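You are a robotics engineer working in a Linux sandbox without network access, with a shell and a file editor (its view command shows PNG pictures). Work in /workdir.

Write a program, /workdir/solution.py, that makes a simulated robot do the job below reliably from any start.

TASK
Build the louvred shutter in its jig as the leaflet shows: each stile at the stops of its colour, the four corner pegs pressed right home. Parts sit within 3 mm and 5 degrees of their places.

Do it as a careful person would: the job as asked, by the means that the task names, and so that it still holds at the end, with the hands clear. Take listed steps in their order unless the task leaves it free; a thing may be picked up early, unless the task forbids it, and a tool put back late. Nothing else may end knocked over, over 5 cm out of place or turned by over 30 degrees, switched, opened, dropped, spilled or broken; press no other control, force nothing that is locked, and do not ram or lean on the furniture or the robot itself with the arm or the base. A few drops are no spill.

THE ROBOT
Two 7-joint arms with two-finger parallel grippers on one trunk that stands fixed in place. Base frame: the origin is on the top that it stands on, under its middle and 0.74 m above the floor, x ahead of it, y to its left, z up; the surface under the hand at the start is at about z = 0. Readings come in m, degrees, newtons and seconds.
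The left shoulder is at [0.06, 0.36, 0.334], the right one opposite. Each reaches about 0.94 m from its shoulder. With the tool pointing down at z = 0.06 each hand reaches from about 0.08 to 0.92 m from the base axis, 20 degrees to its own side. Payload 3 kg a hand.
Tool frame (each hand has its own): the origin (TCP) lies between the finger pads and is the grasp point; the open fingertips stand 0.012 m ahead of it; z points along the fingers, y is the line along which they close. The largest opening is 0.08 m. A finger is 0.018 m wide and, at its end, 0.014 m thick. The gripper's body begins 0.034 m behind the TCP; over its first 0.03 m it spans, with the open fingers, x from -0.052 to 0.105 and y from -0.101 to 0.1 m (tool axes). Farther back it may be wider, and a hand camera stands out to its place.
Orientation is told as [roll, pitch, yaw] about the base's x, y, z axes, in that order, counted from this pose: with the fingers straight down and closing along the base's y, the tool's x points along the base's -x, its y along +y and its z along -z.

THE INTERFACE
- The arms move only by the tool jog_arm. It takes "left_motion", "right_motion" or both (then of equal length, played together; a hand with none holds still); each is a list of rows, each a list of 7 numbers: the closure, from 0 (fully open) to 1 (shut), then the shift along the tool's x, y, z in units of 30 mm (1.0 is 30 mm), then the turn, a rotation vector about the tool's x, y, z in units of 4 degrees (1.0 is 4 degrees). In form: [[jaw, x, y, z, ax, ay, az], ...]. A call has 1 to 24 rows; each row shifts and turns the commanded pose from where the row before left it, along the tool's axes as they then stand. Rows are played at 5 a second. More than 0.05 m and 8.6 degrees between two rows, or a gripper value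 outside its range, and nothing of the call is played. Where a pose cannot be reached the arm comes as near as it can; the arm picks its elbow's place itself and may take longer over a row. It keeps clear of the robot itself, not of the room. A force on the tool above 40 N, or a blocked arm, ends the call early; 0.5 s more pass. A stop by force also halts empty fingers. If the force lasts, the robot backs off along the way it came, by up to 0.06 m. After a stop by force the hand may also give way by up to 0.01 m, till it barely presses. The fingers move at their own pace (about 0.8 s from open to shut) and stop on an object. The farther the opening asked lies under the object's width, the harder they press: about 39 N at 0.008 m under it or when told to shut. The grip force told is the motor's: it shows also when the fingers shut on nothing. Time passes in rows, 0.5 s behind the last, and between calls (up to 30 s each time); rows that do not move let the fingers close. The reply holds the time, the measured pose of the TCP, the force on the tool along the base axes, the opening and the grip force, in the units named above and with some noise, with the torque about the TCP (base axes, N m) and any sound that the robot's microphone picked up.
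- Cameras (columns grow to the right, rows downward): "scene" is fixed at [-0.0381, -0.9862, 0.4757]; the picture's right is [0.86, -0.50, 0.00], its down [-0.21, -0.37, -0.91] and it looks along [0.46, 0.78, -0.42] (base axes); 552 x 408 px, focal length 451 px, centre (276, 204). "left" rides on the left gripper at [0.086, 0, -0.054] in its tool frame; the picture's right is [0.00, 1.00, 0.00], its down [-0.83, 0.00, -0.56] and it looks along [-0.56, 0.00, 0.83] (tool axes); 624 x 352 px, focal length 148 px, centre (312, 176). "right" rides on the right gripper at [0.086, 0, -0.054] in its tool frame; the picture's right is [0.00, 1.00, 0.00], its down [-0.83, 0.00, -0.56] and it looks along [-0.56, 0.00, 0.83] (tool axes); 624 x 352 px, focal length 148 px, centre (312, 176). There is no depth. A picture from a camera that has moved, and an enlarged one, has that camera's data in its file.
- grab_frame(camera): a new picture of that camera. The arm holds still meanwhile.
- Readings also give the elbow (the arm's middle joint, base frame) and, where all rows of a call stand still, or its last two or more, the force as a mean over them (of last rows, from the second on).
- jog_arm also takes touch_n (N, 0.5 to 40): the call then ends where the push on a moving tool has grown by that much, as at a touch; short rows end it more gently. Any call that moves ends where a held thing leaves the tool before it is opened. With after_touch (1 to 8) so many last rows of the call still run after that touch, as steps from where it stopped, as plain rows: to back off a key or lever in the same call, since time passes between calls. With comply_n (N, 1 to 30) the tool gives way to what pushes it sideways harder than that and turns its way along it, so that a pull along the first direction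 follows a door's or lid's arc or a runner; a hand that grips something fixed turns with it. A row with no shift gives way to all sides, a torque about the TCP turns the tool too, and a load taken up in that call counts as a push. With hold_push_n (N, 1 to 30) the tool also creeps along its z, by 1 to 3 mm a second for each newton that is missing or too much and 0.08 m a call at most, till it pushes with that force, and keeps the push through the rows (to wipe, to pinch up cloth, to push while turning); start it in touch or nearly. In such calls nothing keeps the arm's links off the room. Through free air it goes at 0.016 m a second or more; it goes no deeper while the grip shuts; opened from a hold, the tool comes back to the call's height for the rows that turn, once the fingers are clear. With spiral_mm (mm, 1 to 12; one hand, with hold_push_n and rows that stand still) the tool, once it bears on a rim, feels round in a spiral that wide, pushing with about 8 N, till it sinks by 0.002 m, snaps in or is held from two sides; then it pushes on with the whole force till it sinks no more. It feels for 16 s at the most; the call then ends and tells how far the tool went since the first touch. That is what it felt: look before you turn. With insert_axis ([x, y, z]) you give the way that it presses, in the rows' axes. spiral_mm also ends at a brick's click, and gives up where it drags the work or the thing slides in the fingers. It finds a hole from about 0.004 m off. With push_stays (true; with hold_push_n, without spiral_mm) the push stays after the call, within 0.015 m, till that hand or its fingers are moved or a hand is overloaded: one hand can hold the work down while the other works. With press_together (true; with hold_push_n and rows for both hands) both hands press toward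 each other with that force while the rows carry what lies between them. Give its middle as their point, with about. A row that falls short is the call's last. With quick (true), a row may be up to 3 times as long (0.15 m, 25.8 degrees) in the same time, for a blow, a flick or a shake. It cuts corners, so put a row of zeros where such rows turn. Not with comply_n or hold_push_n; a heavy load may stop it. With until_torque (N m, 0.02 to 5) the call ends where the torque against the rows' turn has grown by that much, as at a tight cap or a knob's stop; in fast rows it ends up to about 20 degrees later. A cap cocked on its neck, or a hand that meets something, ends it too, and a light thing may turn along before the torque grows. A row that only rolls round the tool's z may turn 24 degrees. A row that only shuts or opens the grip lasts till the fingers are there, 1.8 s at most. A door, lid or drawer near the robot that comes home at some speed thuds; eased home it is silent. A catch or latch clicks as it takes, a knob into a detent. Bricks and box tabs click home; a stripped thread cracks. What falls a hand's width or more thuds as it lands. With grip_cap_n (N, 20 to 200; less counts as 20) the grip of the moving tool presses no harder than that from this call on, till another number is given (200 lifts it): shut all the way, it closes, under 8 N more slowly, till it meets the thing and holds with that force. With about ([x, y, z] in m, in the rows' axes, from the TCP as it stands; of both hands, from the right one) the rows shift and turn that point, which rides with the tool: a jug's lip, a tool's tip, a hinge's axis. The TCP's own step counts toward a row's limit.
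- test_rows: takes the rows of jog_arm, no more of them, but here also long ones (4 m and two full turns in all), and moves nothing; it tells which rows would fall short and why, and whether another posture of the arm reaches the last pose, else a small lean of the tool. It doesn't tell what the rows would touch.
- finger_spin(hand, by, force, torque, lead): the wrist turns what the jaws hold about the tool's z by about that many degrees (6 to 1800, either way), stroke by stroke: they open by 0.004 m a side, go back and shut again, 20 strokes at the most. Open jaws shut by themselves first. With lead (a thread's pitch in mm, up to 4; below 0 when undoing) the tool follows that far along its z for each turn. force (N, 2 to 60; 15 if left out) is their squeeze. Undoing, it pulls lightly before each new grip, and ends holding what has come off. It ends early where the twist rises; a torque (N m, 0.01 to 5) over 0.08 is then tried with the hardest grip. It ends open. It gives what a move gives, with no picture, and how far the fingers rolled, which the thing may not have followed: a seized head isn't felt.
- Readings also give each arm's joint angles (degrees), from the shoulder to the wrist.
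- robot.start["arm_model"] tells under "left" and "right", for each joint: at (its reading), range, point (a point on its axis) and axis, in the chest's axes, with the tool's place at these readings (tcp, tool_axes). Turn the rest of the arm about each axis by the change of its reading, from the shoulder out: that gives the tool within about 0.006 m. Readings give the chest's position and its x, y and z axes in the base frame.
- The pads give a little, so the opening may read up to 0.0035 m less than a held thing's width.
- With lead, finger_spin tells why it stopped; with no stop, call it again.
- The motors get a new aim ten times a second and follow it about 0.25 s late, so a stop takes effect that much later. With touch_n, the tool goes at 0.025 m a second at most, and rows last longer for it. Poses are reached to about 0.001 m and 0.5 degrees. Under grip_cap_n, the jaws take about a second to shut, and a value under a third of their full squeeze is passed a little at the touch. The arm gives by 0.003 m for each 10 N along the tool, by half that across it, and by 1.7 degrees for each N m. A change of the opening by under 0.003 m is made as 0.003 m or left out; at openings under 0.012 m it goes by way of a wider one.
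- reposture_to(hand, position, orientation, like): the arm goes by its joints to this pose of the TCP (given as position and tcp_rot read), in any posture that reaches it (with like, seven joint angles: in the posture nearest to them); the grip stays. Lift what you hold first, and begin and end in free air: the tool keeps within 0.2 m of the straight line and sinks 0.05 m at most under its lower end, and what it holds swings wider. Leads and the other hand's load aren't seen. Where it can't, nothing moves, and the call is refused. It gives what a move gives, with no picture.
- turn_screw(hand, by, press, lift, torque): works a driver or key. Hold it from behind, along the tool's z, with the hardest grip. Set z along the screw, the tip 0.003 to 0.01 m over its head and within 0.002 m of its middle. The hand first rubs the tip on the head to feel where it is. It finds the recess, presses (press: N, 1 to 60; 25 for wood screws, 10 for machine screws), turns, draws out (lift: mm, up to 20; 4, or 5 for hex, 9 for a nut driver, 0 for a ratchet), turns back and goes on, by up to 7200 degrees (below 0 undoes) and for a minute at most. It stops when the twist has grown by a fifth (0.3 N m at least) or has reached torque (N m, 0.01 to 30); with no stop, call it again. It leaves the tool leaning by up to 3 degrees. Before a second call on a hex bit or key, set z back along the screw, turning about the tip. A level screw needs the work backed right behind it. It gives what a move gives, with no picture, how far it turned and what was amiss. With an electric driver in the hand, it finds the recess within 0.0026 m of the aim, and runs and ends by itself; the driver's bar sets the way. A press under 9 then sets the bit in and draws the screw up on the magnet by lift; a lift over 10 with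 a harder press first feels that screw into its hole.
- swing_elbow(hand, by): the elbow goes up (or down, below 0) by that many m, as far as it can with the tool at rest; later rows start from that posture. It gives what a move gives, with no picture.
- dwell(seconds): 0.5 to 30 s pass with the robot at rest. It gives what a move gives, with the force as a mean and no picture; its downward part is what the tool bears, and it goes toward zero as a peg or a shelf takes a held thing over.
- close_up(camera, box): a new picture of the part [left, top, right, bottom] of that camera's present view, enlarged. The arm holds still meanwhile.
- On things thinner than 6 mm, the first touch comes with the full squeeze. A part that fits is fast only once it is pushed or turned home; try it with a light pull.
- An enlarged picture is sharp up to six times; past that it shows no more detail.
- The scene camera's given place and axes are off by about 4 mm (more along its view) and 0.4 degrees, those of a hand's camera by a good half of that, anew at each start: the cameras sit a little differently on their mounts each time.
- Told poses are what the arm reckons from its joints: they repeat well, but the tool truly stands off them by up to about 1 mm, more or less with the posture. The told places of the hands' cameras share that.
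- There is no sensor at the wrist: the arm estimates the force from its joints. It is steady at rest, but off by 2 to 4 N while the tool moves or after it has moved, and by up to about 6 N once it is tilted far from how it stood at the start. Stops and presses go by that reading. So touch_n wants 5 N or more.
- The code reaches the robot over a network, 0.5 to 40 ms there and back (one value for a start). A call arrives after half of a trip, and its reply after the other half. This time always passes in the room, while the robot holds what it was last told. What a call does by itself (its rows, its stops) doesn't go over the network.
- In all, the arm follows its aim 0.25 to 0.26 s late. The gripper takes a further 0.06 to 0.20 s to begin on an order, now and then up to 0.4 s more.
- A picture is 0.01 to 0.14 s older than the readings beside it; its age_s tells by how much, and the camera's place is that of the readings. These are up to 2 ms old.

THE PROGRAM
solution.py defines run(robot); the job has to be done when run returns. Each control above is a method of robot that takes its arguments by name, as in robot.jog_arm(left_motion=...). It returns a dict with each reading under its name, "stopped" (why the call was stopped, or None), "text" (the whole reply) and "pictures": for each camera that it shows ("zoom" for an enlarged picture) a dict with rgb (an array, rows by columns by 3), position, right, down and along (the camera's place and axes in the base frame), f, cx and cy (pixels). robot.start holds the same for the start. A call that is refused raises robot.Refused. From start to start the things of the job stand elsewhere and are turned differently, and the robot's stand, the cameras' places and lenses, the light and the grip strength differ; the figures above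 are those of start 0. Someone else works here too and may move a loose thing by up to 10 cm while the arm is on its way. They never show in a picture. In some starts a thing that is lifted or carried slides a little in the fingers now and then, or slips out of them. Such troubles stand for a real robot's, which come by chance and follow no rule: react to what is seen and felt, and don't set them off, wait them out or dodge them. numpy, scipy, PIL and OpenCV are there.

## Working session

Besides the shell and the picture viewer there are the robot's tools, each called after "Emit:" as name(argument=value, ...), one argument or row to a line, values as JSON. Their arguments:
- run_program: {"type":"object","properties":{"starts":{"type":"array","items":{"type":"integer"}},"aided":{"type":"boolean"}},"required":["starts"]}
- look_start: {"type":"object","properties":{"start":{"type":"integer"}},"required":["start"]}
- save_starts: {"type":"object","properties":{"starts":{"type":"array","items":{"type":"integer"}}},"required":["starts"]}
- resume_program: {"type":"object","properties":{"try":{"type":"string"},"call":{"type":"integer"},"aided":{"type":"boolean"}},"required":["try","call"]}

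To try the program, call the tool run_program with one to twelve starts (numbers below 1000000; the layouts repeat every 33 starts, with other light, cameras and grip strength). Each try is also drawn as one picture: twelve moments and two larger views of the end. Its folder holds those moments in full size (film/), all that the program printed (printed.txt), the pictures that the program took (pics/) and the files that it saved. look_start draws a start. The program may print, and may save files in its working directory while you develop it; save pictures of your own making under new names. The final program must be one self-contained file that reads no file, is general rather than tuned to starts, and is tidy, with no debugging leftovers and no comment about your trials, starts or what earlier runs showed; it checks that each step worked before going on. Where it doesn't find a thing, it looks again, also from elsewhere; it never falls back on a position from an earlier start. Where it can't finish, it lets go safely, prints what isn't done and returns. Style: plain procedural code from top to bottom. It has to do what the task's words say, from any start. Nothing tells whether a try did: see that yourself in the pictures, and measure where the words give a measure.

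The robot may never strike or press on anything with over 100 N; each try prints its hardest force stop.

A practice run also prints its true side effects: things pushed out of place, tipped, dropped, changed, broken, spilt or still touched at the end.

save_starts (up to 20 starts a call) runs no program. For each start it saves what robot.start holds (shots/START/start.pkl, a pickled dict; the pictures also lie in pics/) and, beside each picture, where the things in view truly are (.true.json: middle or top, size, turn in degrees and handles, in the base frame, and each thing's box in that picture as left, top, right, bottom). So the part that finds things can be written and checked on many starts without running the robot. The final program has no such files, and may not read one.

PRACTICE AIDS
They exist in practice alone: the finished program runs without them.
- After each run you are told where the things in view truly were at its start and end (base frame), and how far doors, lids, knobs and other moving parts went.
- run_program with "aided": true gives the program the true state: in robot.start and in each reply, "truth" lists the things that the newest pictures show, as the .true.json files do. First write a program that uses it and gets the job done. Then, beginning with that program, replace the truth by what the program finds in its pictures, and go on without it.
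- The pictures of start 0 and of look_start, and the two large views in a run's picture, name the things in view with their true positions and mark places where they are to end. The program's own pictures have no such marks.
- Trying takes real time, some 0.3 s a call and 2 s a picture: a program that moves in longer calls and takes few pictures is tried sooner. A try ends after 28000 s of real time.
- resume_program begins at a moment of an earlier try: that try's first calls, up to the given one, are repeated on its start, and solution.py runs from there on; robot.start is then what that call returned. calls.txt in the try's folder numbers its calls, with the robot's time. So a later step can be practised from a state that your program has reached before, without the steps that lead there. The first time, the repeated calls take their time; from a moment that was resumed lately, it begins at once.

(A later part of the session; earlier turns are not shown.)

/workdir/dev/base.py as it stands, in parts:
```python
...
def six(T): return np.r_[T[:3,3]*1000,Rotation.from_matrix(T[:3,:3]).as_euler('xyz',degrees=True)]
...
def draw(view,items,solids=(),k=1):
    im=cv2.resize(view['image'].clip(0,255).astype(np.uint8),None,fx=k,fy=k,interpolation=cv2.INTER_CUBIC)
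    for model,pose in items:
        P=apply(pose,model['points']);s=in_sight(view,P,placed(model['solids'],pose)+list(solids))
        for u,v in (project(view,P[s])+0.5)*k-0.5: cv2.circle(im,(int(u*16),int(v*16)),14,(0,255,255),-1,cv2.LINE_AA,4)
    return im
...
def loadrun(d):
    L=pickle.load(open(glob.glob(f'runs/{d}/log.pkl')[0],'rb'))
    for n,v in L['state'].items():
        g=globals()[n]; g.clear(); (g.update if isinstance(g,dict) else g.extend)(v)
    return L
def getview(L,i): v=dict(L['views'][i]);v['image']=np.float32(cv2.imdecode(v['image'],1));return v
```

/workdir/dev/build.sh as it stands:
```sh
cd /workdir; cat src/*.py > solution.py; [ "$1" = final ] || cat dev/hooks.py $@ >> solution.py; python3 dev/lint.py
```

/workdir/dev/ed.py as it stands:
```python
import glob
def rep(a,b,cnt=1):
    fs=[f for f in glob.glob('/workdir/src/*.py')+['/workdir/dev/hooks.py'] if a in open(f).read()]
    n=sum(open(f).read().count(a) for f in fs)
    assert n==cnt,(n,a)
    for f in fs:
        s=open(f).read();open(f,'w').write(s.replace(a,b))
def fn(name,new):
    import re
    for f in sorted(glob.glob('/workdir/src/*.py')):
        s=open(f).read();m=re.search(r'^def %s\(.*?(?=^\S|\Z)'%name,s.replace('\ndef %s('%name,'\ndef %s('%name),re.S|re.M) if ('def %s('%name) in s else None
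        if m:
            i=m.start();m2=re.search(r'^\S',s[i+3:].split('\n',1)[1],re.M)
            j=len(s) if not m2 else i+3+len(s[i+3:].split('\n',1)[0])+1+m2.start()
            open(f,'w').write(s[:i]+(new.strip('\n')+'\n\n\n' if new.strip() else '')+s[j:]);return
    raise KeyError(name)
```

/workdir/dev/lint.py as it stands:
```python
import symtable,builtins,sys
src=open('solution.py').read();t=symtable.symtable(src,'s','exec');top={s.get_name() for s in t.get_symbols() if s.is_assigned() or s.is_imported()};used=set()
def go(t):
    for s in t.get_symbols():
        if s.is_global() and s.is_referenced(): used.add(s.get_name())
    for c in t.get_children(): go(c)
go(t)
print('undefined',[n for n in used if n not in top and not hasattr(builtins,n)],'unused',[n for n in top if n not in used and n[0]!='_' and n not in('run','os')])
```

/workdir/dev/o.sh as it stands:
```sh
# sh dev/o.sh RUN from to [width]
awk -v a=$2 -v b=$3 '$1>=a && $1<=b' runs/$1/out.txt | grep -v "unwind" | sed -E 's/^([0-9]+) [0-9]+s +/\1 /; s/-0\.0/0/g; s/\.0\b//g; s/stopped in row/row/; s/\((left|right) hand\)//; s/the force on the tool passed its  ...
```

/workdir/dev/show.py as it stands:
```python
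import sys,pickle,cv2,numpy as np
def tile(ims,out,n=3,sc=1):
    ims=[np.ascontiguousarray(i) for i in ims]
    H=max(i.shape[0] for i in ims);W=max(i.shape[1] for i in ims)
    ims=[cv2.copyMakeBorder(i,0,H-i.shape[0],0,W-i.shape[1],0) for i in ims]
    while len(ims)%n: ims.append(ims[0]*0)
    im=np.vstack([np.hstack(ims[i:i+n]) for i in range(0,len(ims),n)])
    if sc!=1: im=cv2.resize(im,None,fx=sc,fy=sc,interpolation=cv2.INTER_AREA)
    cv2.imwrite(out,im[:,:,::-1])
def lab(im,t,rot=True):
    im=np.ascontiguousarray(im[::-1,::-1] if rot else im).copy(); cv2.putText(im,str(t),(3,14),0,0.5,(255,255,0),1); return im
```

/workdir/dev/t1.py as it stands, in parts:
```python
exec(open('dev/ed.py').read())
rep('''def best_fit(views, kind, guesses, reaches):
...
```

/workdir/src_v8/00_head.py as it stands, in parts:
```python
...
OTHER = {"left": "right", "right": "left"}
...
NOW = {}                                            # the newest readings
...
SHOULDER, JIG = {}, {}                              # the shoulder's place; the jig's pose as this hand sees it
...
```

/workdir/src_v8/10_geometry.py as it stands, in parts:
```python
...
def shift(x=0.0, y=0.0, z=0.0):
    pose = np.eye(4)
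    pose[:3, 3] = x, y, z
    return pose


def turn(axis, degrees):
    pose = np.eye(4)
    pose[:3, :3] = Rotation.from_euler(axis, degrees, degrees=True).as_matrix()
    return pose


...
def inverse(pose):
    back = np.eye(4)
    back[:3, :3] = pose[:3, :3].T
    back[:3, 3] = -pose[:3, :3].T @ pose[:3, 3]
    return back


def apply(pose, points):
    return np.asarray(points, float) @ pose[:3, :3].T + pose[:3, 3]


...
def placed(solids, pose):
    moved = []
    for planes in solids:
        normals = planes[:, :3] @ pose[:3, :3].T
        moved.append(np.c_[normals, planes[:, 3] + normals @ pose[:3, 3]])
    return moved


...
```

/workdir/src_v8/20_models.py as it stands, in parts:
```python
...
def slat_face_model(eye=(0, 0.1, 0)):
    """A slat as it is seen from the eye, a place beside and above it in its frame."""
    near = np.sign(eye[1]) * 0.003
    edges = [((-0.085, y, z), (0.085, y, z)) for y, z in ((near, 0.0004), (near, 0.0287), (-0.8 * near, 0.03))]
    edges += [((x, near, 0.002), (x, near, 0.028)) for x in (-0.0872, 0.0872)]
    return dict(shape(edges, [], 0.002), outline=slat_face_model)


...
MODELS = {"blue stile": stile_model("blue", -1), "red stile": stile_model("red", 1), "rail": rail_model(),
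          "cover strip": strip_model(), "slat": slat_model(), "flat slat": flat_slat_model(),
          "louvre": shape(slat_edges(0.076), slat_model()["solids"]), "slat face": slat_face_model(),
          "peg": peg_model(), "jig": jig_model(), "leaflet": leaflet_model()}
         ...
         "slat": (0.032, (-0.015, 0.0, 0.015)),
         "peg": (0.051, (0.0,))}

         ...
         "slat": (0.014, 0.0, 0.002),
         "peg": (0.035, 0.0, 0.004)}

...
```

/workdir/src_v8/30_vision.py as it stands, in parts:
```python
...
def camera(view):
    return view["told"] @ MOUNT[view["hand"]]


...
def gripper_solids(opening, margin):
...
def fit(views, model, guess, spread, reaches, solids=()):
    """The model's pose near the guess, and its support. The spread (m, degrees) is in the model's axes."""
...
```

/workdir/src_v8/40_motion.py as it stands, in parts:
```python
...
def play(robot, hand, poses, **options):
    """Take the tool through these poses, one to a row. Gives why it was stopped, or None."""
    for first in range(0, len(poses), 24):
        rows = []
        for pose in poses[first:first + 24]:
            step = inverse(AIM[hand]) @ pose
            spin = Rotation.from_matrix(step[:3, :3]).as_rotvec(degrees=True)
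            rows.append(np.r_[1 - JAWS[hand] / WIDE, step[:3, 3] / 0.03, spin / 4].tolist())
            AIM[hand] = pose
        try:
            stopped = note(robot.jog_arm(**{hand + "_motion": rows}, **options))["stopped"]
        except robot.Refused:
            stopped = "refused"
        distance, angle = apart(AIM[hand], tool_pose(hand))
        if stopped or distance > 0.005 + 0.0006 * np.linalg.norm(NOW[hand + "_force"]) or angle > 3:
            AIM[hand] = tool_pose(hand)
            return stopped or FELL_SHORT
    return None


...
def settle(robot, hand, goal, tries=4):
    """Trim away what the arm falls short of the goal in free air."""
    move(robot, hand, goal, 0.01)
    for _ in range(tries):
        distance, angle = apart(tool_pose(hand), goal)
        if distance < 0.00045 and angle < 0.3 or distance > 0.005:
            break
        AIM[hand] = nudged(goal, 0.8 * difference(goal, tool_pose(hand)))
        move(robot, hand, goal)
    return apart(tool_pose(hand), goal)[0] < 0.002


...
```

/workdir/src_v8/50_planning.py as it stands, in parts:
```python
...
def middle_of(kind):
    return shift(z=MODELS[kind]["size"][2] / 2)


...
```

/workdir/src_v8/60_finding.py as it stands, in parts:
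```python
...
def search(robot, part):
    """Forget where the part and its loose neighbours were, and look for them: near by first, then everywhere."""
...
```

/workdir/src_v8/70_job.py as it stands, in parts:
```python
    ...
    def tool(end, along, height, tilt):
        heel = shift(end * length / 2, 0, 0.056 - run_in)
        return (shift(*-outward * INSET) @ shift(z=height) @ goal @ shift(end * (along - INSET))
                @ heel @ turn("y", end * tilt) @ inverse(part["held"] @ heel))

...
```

```bash
cd /workdir && sed -n 150,325p src/50_planning.py
```

```text
            if reachable(hand, pose) and clearance(apply(pose, hand_points(WIDE)), surroundings()) > 0.025]


def look_from(robot, hand, target, distance, yaw=0.0, pitch=34.0):
    """Point the hand's camera at the target from that far, at about that pitch. Tells whether it got there."""
    make_room(robot, hand)
    poses = viewpoints(hand, target, distance, [yaw], np.arange(pitch, -12, -6))
    return bool(poses) and not travel(robot, hand, poses[0])


def look_round(robot, hand, points, distance):
    """Pictures of these points from three sides that lie far apart."""
    def spanned(poses):
        a, b, c = [(pose @ LENS[hand]["mount"])[:3, 3] for pose in poses]
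        return np.linalg.norm(np.cross(b - a, c - a))

    make_room(robot, hand)
    unwind(robot, hand)
    poses = viewpoints(hand, np.mean(points, 0), distance, range(-120, 121, 30), (6, 20, 34, 50))
    return [picture(robot, hand, points) for pose in max(itertools.combinations(poses, 3), key=spanned, default=poses)
            if not travel(robot, hand, pose)]


def middle_of(kind):
    return shift(z=MODELS[kind]["size"][2] / 2)


def between_pads(part):
    """The pose that the pads will give the part, rolled upright about its upper edge, and the way to lift it."""
    if part["hand"]:
        return part["pose"], (part["pose"] @ part["lie"])[:3, 2]
    height = np.abs(MODELS[part["kind"]]["size"] @ part["lie"][:3, 2])
    top = part["pose"] @ middle_of(part["kind"]) @ part["lie"] @ shift(z=max(0.0, height / 2 - 0.004))
    roll, pitch, yaw = Rotation.from_matrix(top[:3, :3]).as_euler("xyz", degrees=True)
    level = shift(*top[:3, 3]) @ turn("xyz", (np.clip(roll, -15, 15) * (abs(roll) > 8), pitch * part["fallen"], yaw))
    return level @ inverse(top) @ part["pose"], level[:3, 2]


def next_lies(part):
    """The sides by which the other hand can take a part over; each handing over rolls it by a quarter turn."""
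    return FLANKS if part["lie"] is INVERTED else [UPRIGHT]


def meetings(hand, part, grip):
    """Poses in which this hand can hold out a part that isn't upright, with its next side toward the other hand."""
    kind, poses, slant = part["kind"], [], np.eye(4)
    for lie, sign in itertools.product(next_lies(part), (1, -1) if MODELS[kind]["period"] == 180 else (1,)):
        sides = [-grip[:3, 2], sign * lie[:3, 2]]
        slant[:3, :3] = Rotation.align_vectors([(0, SIDE[hand], 1), (0, -SIDE[hand], 1)], sides)[0].as_matrix()
        poses += [shift(0.38, 0, 0.2) @ turn("z", swing) @ turn("y", 20) @ slant @ inverse(middle_of(kind))
                  for swing in (0, -30, 30)]
    return poses


def held_out(part, hand, pose, tool):
    """The part, in this pose and in that hand, as the other hand finds it: with its next side free."""
    part = dict(part, hand=hand, **topmost(part["kind"], pose, next_lies(part)))
    return dict(part, held=inverse(tool) @ part["pose"])


def grip_options(part, seat):
    """All grips within reach, the easiest first: (hand, grip, way, the tool's pose at taking and at giving)."""
    kind, tipped = part["kind"], part["lie"] is not UPRIGHT
    height, offsets = (SIDE_GRIPS if tipped else GRIPS)[kind]
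    frame = middle_of(kind) @ part["lie"] if tipped else UPRIGHT
    yaws = range(0, 360, 30) if kind == "peg" and not tipped else (0, 180)
    pose, up = between_pads(part)
    options = []
    for hand, offset, yaw, pitch in itertools.product(SIDE, offsets, yaws, (0, 6, 12, 18, 22, 26, 30, -6, -12, -17)):
        grip = frame @ pointing((offset, 0, height + 0.004 * np.sin(np.radians(abs(pitch)))), yaw, pitch)
        taking = pose @ grip
        if hand == part["hand"] or not all(reachable(hand, shift(*(up * rise)) @ taking) for rise in (0, 0.04, 0.08)):
            continue
        for way in meetings(hand, part, grip) if tipped else MODELS[kind]["turns"]:
            giving = way @ grip if tipped else entry(kind, JIG[hand] @ seat) @ way @ grip
            if all(reachable(hand, shift(z=rise) @ giving) for rise in (0, 0.06)):
                first, last = polar(hand, taking), polar(hand, giving)
                rolls = [abs(place[3] - place[1] + 30 * SIDE[hand]) for place in (first, last)]
                cost = abs(offset) / 0.02 + max(pitch / 15, -pitch / 6) + (rolls[0] + 1.5 * rolls[1]) / 120
                cost += 10 * first[0] + (3 * abs(way[0, 2] + giving[0, 2]) if tipped else 40 * abs(way[1, 2]))
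                options.append((cost, (hand, grip, way, taking, giving)))
    return [option for _, option in sorted(options, key=lambda item: item[0])]


def room_for(tool, opening, away, solids):
    """The hand's clearance in this pose and just off it."""
    points = apply(tool, hand_points(opening))
    return clearance(np.vstack([points + rise * np.array(away) for rise in (0.001, 0.012, 0.024)]), solids)


def choose_grip(part, seat):
    """The hand, the tool's pose in the part's frame and the part's turn in its seat; None if nothing fits.

    For a part that isn't upright, the pose in which it is to be handed over stands for the turn.
    """
    solids, beside, up = surroundings(part) + RACKS, giver_solids(part), between_pads(part)[1]
    best, room = None, -0.002
    for hand, grip, way, taking, giving in grip_options(part, seat):
        gap = min(room_for(taking, span(part, grip) + 0.012, up, solids + beside),
                  room_for(giving, span(part, grip) + 0.007, (0, 0, 1), solids))
        if gap < room + 0.0003 or blocked(taking):
            continue
        if part["lie"] is UPRIGHT or choose_grip(held_out(part, hand, way, giving), seat):
            best, room = (hand, grip, way), gap
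            if gap > (0.015 if beside else 0.002):
                break
    return best


def blocked(tool):
    """Whether a grip in about this pose has already failed."""
    return any(np.less(apart(tool, other), (0.008, 25)).all() for other in BLOCKED)


def span(part, grip):
    return np.linalg.norm(grip[:3, 1] * MODELS[part["kind"]]["size"])


def choose_pinch(part):
    """Any way to get hold of a fallen part: the hand, the tool's pose, the way up and the opening; or None.

    The pads turn what lies aslant between them into line; a peg may also be held by its ends.
    """
    kind, solids = part["kind"], surroundings(part) + RACKS
    size = np.abs(MODELS[kind]["size"] @ part["lie"][:3, :3])
    if kind == "peg":
        ways = [(abs(slant - 90) / 40 + 100 * abs(x), turn("z", slant) @ shift(x))
                for slant in range(0, 180, 10) for x in (0, -0.005, 0.005)]
    else:
        ways = [(abs(roll) / 20 + 4 * abs(share), turn("x", roll) @ shift(share * size[0]))
                for roll in range(-75, 76, 15) for share in (0, -0.15, 0.15, -0.3, 0.3, -0.43, 0.43)]
    options = []
    for (cost, way), yaw, pitch, hand in itertools.product(ways, (0, 180), (0, 8, 16, 26, -8, -20), SIDE):
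        frame = part["pose"] @ middle_of(kind) @ part["lie"] @ way
        tool, up = frame @ pointing((0, 0, 0.01), yaw, pitch), frame[:3, 2]
        opening = size @ np.abs(way[:3, 1]) + 0.012
        if all(reachable(hand, shift(*up * rise) @ tool) for rise in (0, 0.08)) and not blocked(tool):
            points = np.vstack([apply(tool, hand_points(opening)) + rise * up for rise in (0.002, 0.014, 0.026)])
            gap = min(clearance(points, solids), 0.005)
            if min(gap, points[:, 2].min()) > -0.001:
                options.append((cost + abs(pitch) / 30 - 500 * gap, hand, tool, up, opening))
    return min(options, key=lambda option: option[0])[1:] if options else None


def sliding_way(part, seat):
    """The shortest row of poses through which the part can be slid to where a hand can take it, or None."""
    start = shift(*(part["pose"] @ middle_of(part["kind"]))[:3, 3]) @ turn("z", heading(part["pose"] @ part["lie"]))
    own = inverse(start) @ part["pose"]
    rim = apply(shift(z=0.004) @ own, MODELS[part["kind"]]["hull"])
    solids = [solid for solid in surroundings(part) + RACKS if clearance(start[None, :3, 3], [solid]) < 0.3]
    room = min(0.0, clearance(apply(start, rim), solids)) - 0.0005
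    steps = [shift(x) @ turn("z", angle) for angle in (0, -4, 4) for x in (0.012, -0.012)]
    steps += [shift(y=0.006), shift(y=-0.006)]
    ways, seen, tried = [[start]], set(), set()
    for way in itertools.islice(ways, 4000):
        for pose in [way[-1] @ step for step in steps]:
            place = np.array([pose[0, 3] / 0.006, pose[1, 3] / 0.006, heading(pose) / 8])
            cell, patch = tuple(place.round()), tuple((place / 4).round())
            if cell in seen or abs(pose[1, 3]) > 0.58 or clearance(apply(pose, rim), solids) < room:
                continue
            seen.add(cell)
            ways.append(way + [pose])
            if patch not in tried and all(choose_grip(dict(part, pose=end @ own), seat) for end in ways[-1][-3::2]):
                return ways[-1]
            tried.add(patch)
    return None


def entry(kind, seat):
    """Where a part is let go: a slat steeply in the mouths of its grooves, a peg just over its tight hole."""
    if kind == "slat":
        return seat @ shift(z=GROOVE_LENGTH - 0.0055) @ turn("x", SLAT_TILT - GROOVE_SLANT) @ shift(z=-0.003)
    return seat @ shift(z=0.011) if kind == "peg" else seat
```

```bash
cd /workdir && python3 - <<'E'
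exec(open('dev/ed.py').read())
rep('"peg": (0.051, (0.0,))}','"peg": (0.055, (0.0,))}')
rep('"peg": (0.035, 0.0, 0.004)}','"peg": (0.041, -0.001, 0.0022)}')
rep("a peg just over its tight hole.","a peg where its hole gets tight.")
rep("seat @ shift(z=0.011) if kind","seat @ shift(z=0.005) if kind")
rep("distance > 0.005 + 0.0006 * np","distance > 0.008 + 0.0005 * np")
rep("if distance < 0.00045 and angle < 0.3 or distance > 0.005:","""if distance < 0.00045 and angle < 0.3 or distance > 0.009 or np.linalg.norm(NOW[hand + "_force"]) > 12:""")
E
grep -n "FELL_SHORT\|settle(" src/*.py | cut -c1-170; python3 - <<'E'
import glob,re,numpy as np
# forces in free air just before/after settle
F=[]
for d in sorted(glob.glob('runs/03[245]*')):
    T=open(d+'/out.txt').read().split('\n')
    for a,b in zip(T,T[1:]):
        m=re.search(r'F \[(.*?)\]',a)
        if 'settled' in b and m: F.append((np.linalg.norm(eval(m.group(1))),d[5:],a.split()[0]))
F.sort();print(len(F),[(round(f,1),d,c) for f,d,c in F[-45:] if d!='035_start61'])
E
```

```text
src/00_head.py:22:FELL_SHORT = "the arm fell short"
src/40_motion.py:46:            return stopped or FELL_SHORT
src/40_motion.py:54:def settle(robot, hand, goal, tries=4):
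src/50_planning.py:110:    return travel(robot, hand, goal, load, tries - 1) if stopped == FELL_SHORT and tries > 1 else stopped
src/50_planning.py:119:    if travel(robot, hand, pointing(place, 0, 15), load) in (None, FELL_SHORT) and AIM[hand][2, 3] > 0.17:
src/70_job.py:37:    settle(robot, hand, shift(*up * 0.021) @ goal, 2)
src/70_job.py:191:    settle(robot, hand, tool(end, 0, run_in, DIP_TILT), 1)
src/70_job.py:196:    settle(robot, hand, tool(end, stop - PLAY, dip, 0), 2)
src/70_job.py:224:            settle(robot, hand, goal @ shift(z=run_in) @ inverse(part["held"]))
src/70_job.py:256:        settle(robot, hand, AIM[hand], 2)
src/70_job.py:268:    settle(robot, hand, shift(z=0.025) @ home, 1)
src/70_job.py:316:    settle(robot, hand, AIM[hand], 2)
1671 [(np.float64(4.4), '032_start46', '304'), (np.float64(4.4), '032_start50', '179'), (np.float64(4.4), '032_start48', '1847'), (np.float64(4.5), '034_start55', '272'), (np.float64(4.5), '032_start35', '182'), (np.float64(4.5), '035_start70', '181'), (np.float64(4.5), '035_start65', '420'), (np.float64(4.6), '034_start55', '551'), (np.float64(4.6), '032_start49', '234'), (np.float64(4.6), '035_start65', '332'), (np.float64(4.6), '034_start46', '565'), (np.float64(4.6), '035_start65', '125'), (np.float64(4.7), '035_start60', '167'), (np.float64(4.7), '032_start48', '1669'), (np.float64(4.7), '032_start35', '274'), (np.float64(5.0), '035_start60', '474'), (np.float64(5.0), '032_start53', '314'), (np.float64(5.0), '032_start49', '240'), (np.float64(5.2), '035_start65', '546'), (np.float64(5.3), '032_start50', '387'), (np.float64(5.5), '034_start35', '107'), (np.float64(5.5), '034_start46', '622'), (np.float64(5.7), '034_start43', '401'), (np.float64(5.7), '034_start55', '410'), (np.float64(5.8), '034_start55', '459'), (np.float64(9.4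), '034_start43', '383')]
```

```bash
cd /workdir && sh dev/o.sh 034_start43 355 432 150 | grep -v unwind
```

```text
355 play r 4 [335.4 19.1 69.8 22.5 20.2 7.9] err (-0.2 -0.2 0.5 0.1 0 0.1) F [0.8, 0.3, -1.1] o 13.3   
356 play r 10 [350.1 5.7 104.5 22.5 20.2 7.9] err (-0.3 -0.6 0.3 0.1 0 0.1) F [1.2, 0.6, -1.8] o 13.3   
356 <place True
356 >sits  right slat[335.5 45.9 20.2 35.1 -0.1 0] [0 14.7 20.1 35 0 0]
357 play l 17 [420 520 320 0 15 0] err (0.9 -0.3 -1.5 0 0.2 -0.2) F [-1.1, -0.8, 0.8] o 79.9   q[ -2 -18 -18 137 -11  75 -15]
358 play r 8 [374.5 37.9 139.1 0 34 0] err (-0.2 -0.6 0.7 -0.1 -0.3 0.3) F [0.7, -0.7, -1.5] o 79.7   
360 fit#70 blue stile [359, 360] [432.8 31.5 11.8 0.1 0.1 -89.9] d (0.3 0.3 -0.3 0 0 0.1) sup 0.91
360 fit#71 red stile [359, 360] [237.9 31.5 11.6 0.1 0.1 -89.9] d (-0.7 0.4 -0.3 0 0 0) sup 0.81
360 fit#72 louvre [359, 360] [335.3 45.6 20.7 35.1 -0.1 0] d (0 -0.6 0.9 0 0 0) sup 0.99
360 <sits True
360 <install True
360 >install  8
360 >choose_grip slat[290.6 -348.2 8 0 0 0] [0 -17.3 20.1 35 0 0]
360 <choose_grip <right,[0 0 33.5 0 22 0],[0 0 0 0 0 0]>
360 >pick  right slat[290.6 -348.2 8 0 0 0] [0 0 33.5 0 22 0]
361 play r 17 [400 -360 200 0 15 0] err (-0.1 0.7 0.9 0 0 -0.1) F [0, 0.8, -0.8] o 79.7   q[ 54 -26 -56 154 -24  60  19]
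363 play r 9 [290.6 -348.2 76.5 0 22 0] err (0.2 -0.5 1 -0.2 0 0.2) F [0.6, -1.6, -1.4] o 18.3   
365 fit#73 slat [364, 365] [290.4 -348.4 8 0.3 0.5 0] d (-0.3 -0.2 0 0.3 0.5 0) sup 1.00
366 play r 7 [290.6 -348.5 62.5 0 22 0] err (-0.3 -0.3 1.3 -0.2 0 0.2) F [0.3, -1.9, -0.9] o 18.3 {'touch_n': 12}  
369 settled (0.5 -0.1 -0.1 0 0.4 -0.2)
370 play r 9 [290.6 -348.5 41.5 0 22 0] err (0.6 -0.2 -0.3 0 0.4 -0.2) F [1, -0.9, -0.9] o 18.3 {'touch_n': 12}  
371 play r 4 [290.6 -348.5 41.5 0 22 0] err (0.6 -0.3 -0.3 0.5 0.1 -0.3) F [1.1, -0.6, -1.3] o 5.3   
372 play r 10 [290.6 -348.5 83.5 0 22 0] err (0.2 -0.2 -0.6 0.5 0.1 -0.3) F [-0.6, -1, -0.7] o 4.9   
372 <pick True
372 >place  right slat[290.2 -348.6 49.7 0 0 0] [0 -17.3 20.1 35 0 0] [0 0 0 0 0 0]
373 play r 24 [336.1 -23.3 97.6 23.1 20.5 8.2] err (2 -0.6 0.3 0.3 0.4 -0.3) F [0.6, -0.8, -2.5] o 4.9   q[ 24  13  19 144  49  37  -4]
374 play l 17 [337.7 189.6 255.5 0 -24 -90] err (-0.1 0.5 -1.1 -0.1 0.3 0) F [1.1, -2.7, 1.3] o 79.9   q[ 44 -43 -25 172   8  39 -72]
375 SIDE v375 [0 0 0 0 0 0]
377 fit#74 slat [376, 377] [336.6 -11.5 67.1 21.4 0.5 -0.8] d (-0.8 0.2 0.1 0 0.2 -0.4) sup 0.17
380 SIDE v380 [0 0 0 0 0 0]
382 fit#75 slat [381, 382] [359.8 -8.1 67.2 21.5 0.4 -0.4] d (-0.4 0.1 0 0 0.1 -0.2) sup 0.47
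382 fit#76 blue stile [381, 382] [432.9 31.1 12.1 0.1 0.1 -90] d (0.3 -0.1 -0.1 0 0 0) sup 0.88
382 fit#77 red stile [381, 382] [237.9 31.5 11.4 0.1 0.1 -90] d (-0.6 0.4 -0.5 0 0 0) sup 0.77
383 play r 7 [336.6 -18.1 83.2 23 20.3 8.2] err (5.8 -1.2 2.6 0.2 -0.2 -0.6) F [9.4, 0.1, 0.6] o 4.9   
383 settled (5.8 -1.2 2.6 0.2 -0.2 -0.6)
384 play r 9 [336.7 -13.1 70.1 23 20.3 8.2] err (2.8 -2.7 6.1 0.2 0.3 -0.3) F [1.3, 0.9, -0.6] o 4.7 {'touch_n': 8} row 6 : TOUCH 
385 play r 6 [338.7 -14.9 74.9 23 20.3 8.2] err (0.5 -0.4 1.3 -0.1 -0.5 0) F [4.9, -1.9, 1] o 4.7   
387 play r 6 [339.3 -13.1 75.7 23 20.3 8.2] err (-1.1 0 -0.2 0 -0.3 0.2) F [2.5, -1.4, -1.9] o 4.6   
390 play r 6 [339.3 -13.1 70.2 23 20.3 8.2] err (-0.8 -2.3 4.2 -0.1 -0.2 0.2) F [1.2, 0.5, -1.3] o 4.7 {'touch_n': 8} row 3 : TOUCH 
391 play r 11 [336.6 -23.5 97.2 23 20.3 8.2] err (-0.2 0.9 0.2 0.2 0.2 0.1) F [-0.1, 0, -3] o 4.7   
393 SIDE v393 [0 0 0 0 0 0]
395 fit#78 slat [394, 395] [336.1 -9.8 66.8 21.3 -0.2 0.4] d (1.2 0.3 0.1 0 -0.2 0.4) sup 0.25
398 SIDE v398 [0 0 0 0 0 0]
400 fit#79 slat [399, 400] [358.7 -7.4 66.8 21.3 -0.1 0.3] d (0.7 0.1 0 0 -0.1 0.3) sup 0.56
400 fit#80 blue stile [399, 400] [433 31.4 12.2 0.1 0.1 -90] d (0.4 0.2 0.1 0 0 0) sup 0.89
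400 fit#81 red stile [399, 400] [237.9 31.5 11.5 0.1 0.1 -90] d (-0.6 0.4 -0.4 0 0 -0.1) sup 0.77
401 play r 7 [336.2 -18.3 83.3 23 20.4 8] err (1.9 -0.1 1.7 0.2 -0.1 -0.4) F [5.5, 0, -1.4] o 4.7   
405 settled (0.6 -0.1 0.5 -0.1 -0.1 -0.2)
406 play r 9 [336.3 -13.2 70.2 23 20.4 8] err (-1.3 -1.5 4 -0.1 0.1 -0.1) F [0.5, 1.4, -2.5] o 4.9 {'touch_n': 8} row 7 : TOUCH 
407 play r 6 [338.3 -14.2 72.8 23 20.4 8] err (-0.2 -0.6 0.4 -0.1 0.1 -0.1) F [0.5, 1.3, -1.9] o 4.9   
409 play r 6 [336.3 -12.3 73.5 23 20.4 8] err (0.3 0.3 0.5 -0.1 0.1 -0.1) F [-0.1, 0.2, -1.4] o 4.9   
413 play r 4 [336.3 -13.2 70.2 23 20.4 8] err (0.7 -0.1 0.9 -0.1 0.1 -0.1) F [0.4, 1, -0.8] o 12.9   
414 play r 9 [351.1 -26.9 104.7 23 20.4 8] err (0.1 0.1 0.8 -0.1 0.1 -0.1) F [0.2, 0.8, -3.1] o 12.9   
414 <place True
414 >sits  right slat[335.6 13.9 20.1 35.1 -0.1 0] [0 -17.3 20.1 35 0 0]
415 play l 17 [420 520 320 0 15 0] err (0.4 0.2 -2.5 0 0.2 -0.3) F [0.9, 0.4, 0] o 79.9   q[ -2 -18 -19 137 -11  75 -15]
416 play r 8 [374.5 5.9 139 0 34 0] err (0.4 -0.9 0.4 -0.2 -0.1 0.1) F [0.3, -0.2, -1.8] o 79.9   
418 fit#82 blue stile [417, 418] [432.9 31.9 12 0.1 0.1 -90] d (0.4 0.7 -0.1 0 0 0) sup 0.61
418 fit#83 red stile [417, 418] [237.9 31.7 11.7 0.1 0.1 -90] d (-0.7 0.6 -0.2 0 0 0) sup 0.87
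418 fit#84 louvre [417, 418] [335.4 15.1 19 35.2 -3.6 -2.4] d (0 0.6 -0.9 0 -3.5 -2.5) sup 0.25
419 play r 11 [345.3 17.9 144.8 0 22 50] err (0.2 -0.5 0.4 -0.1 0.2 -0.1) F [0.8, 0.5, 0.8] o 79.9   
421 fit#85 blue stile [420, 421] [432.7 31.8 12 0.1 0.1 -90] d (0.2 0.6 -0.1 0 0 0) sup 0.61
421 fit#86 red stile [420, 421] [237.6 31.5 11.8 0.1 0.1 -90] d (-1 0.4 -0.1 0 0 0) sup 0.91
421 fit#87 louvre [420, 421] [335.1 13.3 21.4 35.1 -1.3 -0.8] d (0 -1 1.4 0 -1.3 -0.9) sup 0.17
422 play r 15 [349.7 -2.2 144.8 0 22 -30] err (0.8 -0.2 0.9 -0.1 0 0.1) F [1, 0, -2.1] o 79.9   q[ 31   8  15 140  29  42  52]
424 fit#88 blue stile [423, 424] [433.2 32 12.2 0.1 0.1 -89.9] d (0.7 0.8 0.1 0 0 0) sup 0.70
424 fit#89 red stile [423, 424] [238.2 31.8 11.6 0.1 0.1 -90] d (-0.4 0.7 -0.3 0 0 0) sup 0.89
424 fit#90 louvre [423, 424] [335.7 15.9 18.1 35.3 -4.6 -3.1] d (0 1.4 -1.9 0 -4.4 -3.1) sup 0.22
425 play r 20 [334.9 44.2 139 0 34 90] err (0.1 -0.5 0.8 0.1 0 0) F [-0.4, 0.1, 1.9] o 79.9   q[ 40  25  22 116 -24  75 -13]
427 fit#91 blue stile [426, 427] [432.5 31.5 11.8 0 0.1 -90] d (0 0.3 -0.3 0 0 0) sup 0.56
427 fit#92 red stile [426, 427] [237.5 31.2 11.6 0.1 0.1 -90] d (-1 0.1 -0.3 0 0 0) sup 0.80
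427 fit#93 louvre [426, 427] [335 14.5 19.2 35.2 -3.4 -2.3] d (0 0.4 -0.6 0 -3.4 -2.4) sup 0.20
427 <sits False
427 >search  slat[335.6 13.9 20.1 35.1 -0.1 0]
427 >spot_fallen  right slat 0.3356 0.0139
429 play r 25 [374.7 80.4 247 0 6 -120] err (0.6 -1 0.6 -0.1 0 -0.1) F [-0.1, 0.8, -0.9] o 79.9   q[  22    3   32  131   -1   41 -185]
432 play r 36 [258.3 14.5 247 0 6 0] err (0.9 0.4 -0.2 0.1 -0.1 0.1) F [-0.6, 0, -1] o 79.9   q[ 20 -16  40 145  20  52  46]
```

```bash
cd /workdir && sh dev/build.sh && python3 - <<'E'
exec(open('dev/base.py').read())
L=loadrun('034_start43');ims=[]
hand,other='right','left'
for n,f in ((375,74),(380,75),(393,78)):
    v=getview(L,n);v['told']=JIG[hand]@inverse(JIG[other])@v['told']
    ids,name,guess,spread,reaches,solids,T=L['fits'][f]
    m=slat_face_model(apply(inverse(guess),camera(v)[:3,3]))
    ims.append(lab(draw(v,[(m,guess)],solids),f'v{n}'))
    for i in ids: ims.append(lab(draw(getview(L,i),[(MODELS['slat'],T)],solids),f'v{i}'))
tile(ims,'v/a.png',3,1)
E
```

```text
undefined [] unused []
```

View /workdir/v/a.png

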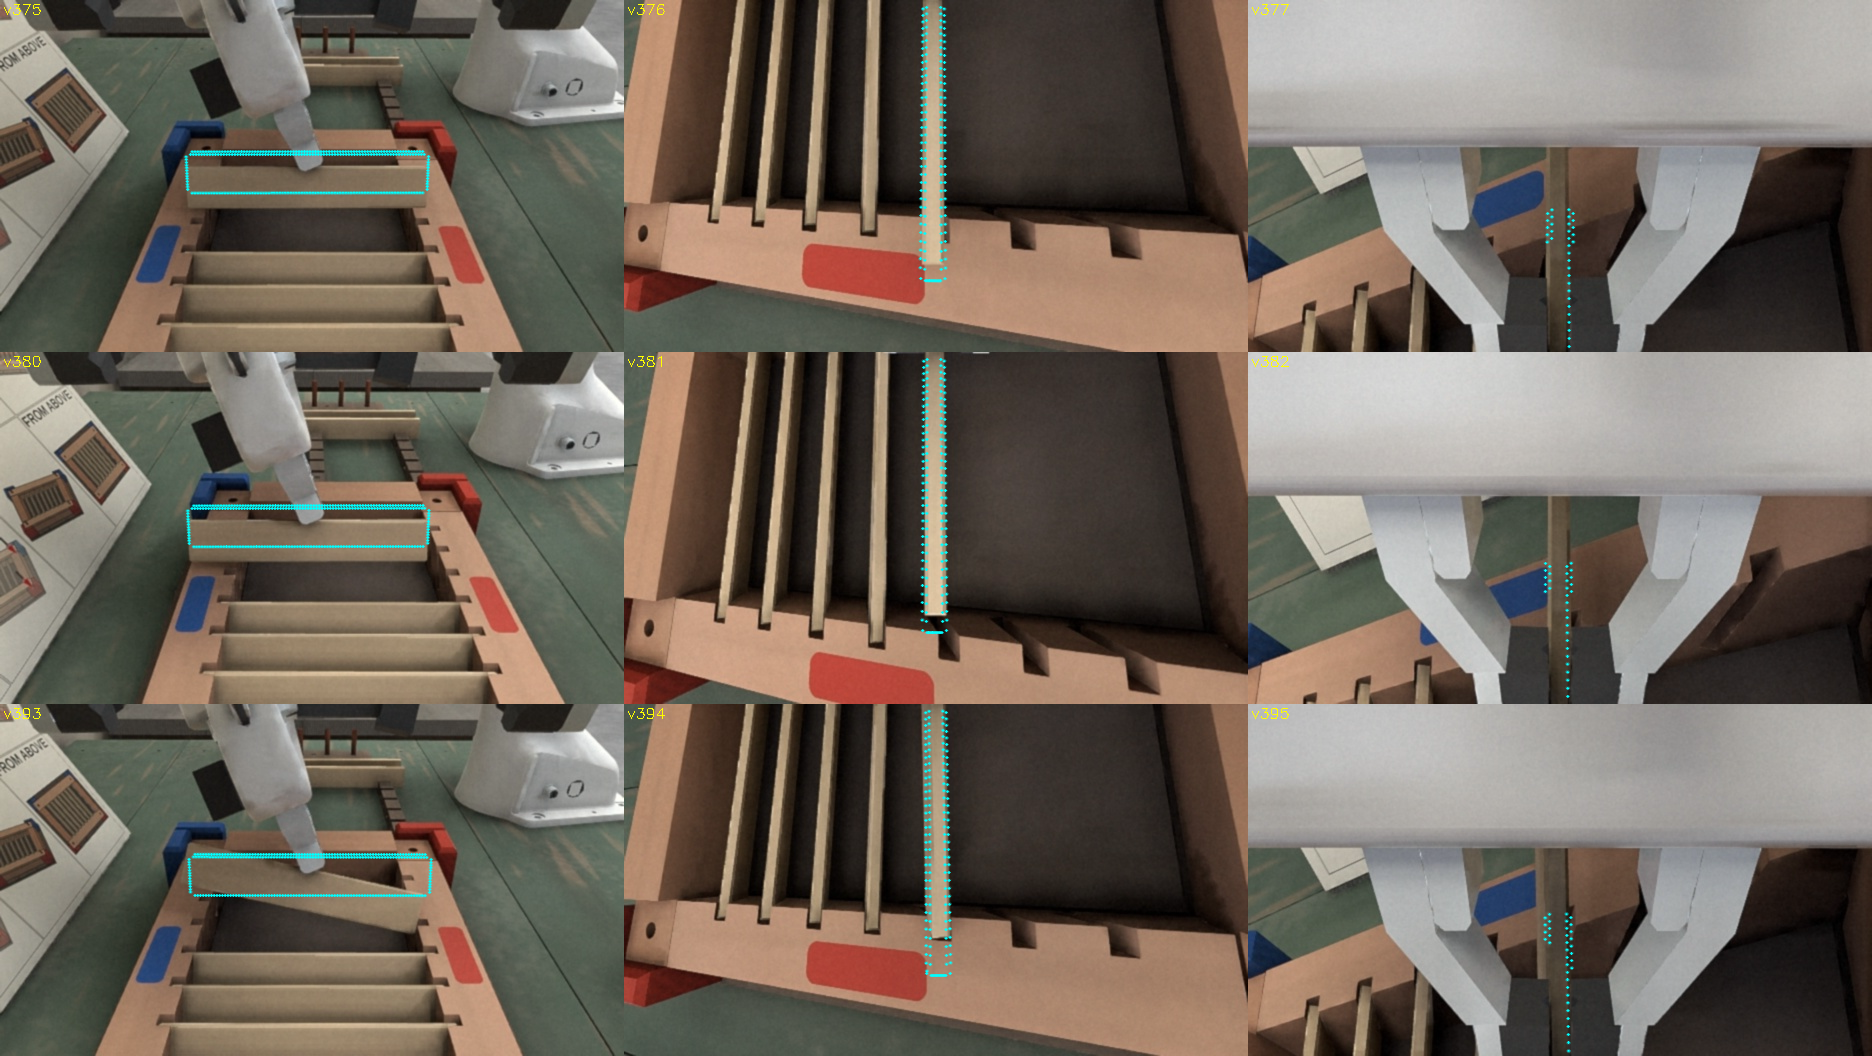

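```bash
cd /workdir && cat > dev/sv.py <<'E'
exec(open('dev/base.py').read())
import re,sys
for d in [x for a in sys.argv[1:] for x in sorted(glob.glob(f'runs/{a}*'))]:
    L=loadrun(d[5:]);T=open(d+'/out.txt').read().split('\n');out=[]
    for i,l in enumerate(T):
        m=re.search(r'SIDE v(\d+) \[(.*)\]',l);f=re.search(r'fit#(\d+) slat',T[i+1]) if m else None
        if not f: continue
        v=getview(L,int(m.group(1)));other=v['hand'];hand=OTHER[other];v['told']=JIG[hand]@inverse(JIG[other])@v['told']
        ids,name,guess,spread,reaches,solids,P=L['fits'][int(f.group(1))]
        old=np.float64(m.group(2).split())
        if np.abs(old).max()>0: out.append('v%s had %s'%(m.group(1),old)); continue
        w=L['views'][ids[0]];tool=w['tool'];held=inverse(tool)@guess
        sol=list(solids)+placed(gripper_solids(w['opening'],0.002),tool)
        res=[]
        for zs in ((0,-.005),(-.01,)):
            fits=[fit([v],MODELS['slat face'],tool@turn('y',pv)@held@shift(x,0,z),(0.005,0,0.005,0,5,0),(0.004,0.0025,0.0015,0.0007),sol) for pv in (0,-4,4,-8,8,-13,13) for x in ((0,) if zs[0]==0 else (0,-.005,.005)) for z in zs]
            p,b=max(fits,key=lambda t:t[1]);res.append((b,six(inverse(guess@middle_of('slat'))@p@middle_of('slat'))[[0,2,4]]))
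        if res[1][0]>max(res[0][0],0.45) and np.abs(res[1][1]-res[0][1]).max()>1.5: out.append('v%s %.2f %s -> %.2f %s'%(m.group(1),*res[0],*res[1]))
        else: out.append('%.2f'%res[0][0])
    print(d[5:],' '.join(out),flush=True)
E
(timeout 550 python3 dev/sv.py 034_start4[39] 034_start5[4-6] > /tmp/a.txt &  timeout 550 python3 dev/sv.py 035_start6[0-5] > /tmp/b.txt; wait); cat /tmp/a.txt /tmp/b.txt
```

```text
034_start43 0.96 0.85 0.96 0.99 v375 0.46 [ 0.3  -8.5   2.74] -> 0.69 [  0.31 -11.31   0.07] v380 0.45 [ 0.14 -8.32 -2.32] -> 0.90 [  0.23 -10.94   0.01] v393 0.36 [ 4.6  -7.24 -8.63] -> 0.73 [  5.9  -10.54 -12.3 ] v398 0.35 [-0.05  0.98  4.13] -> 0.68 [  5.23 -10.97 -12.23] v539 had [ 0.1  0.1 -3.3 -0.   0.5  0. ] 0.68 0.73
034_start49 v248 had [ 0.2  0.  -2.8  0.   0.1  0. ] 0.99 0.96 0.96 v351 had [ 0.7 -0.1 -3.7  0.   0.5 -0. ] v520 had [ 1.  -0.  -2.  -0.   0.1 -0. ] 0.76
034_start54 0.93 0.99 v321 had [ 0.2 -0.1 -3.9 -0.   0.3 -0. ] 0.92 0.71 0.68 v445 had [ 0.4 -0.  -2.  -0.  -0.2 -0. ]
034_start55 0.94 0.98 0.97 0.85 0.69 0.64 0.84
034_start56 0.97 0.94 0.85 0.81 0.88 0.78 0.81
035_start60 0.75 0.75 0.95 0.99 0.89 0.61 0.76
035_start61 0.94 0.94 0.89 0.98 0.67 0.54 0.74
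035_start62 0.91 0.93 0.92 0.97 0.76 0.51 0.74
035_start63 0.98 0.98 0.99 0.99 0.79 v399 had [ 0.2  0.  -2.7  0.   0.2 -0. ] 0.82
035_start64 0.87 0.81 0.96 0.99 0.86 0.72 0.82
035_start65 0.94 0.95 0.98 0.96 0.63 0.58 0.65
```

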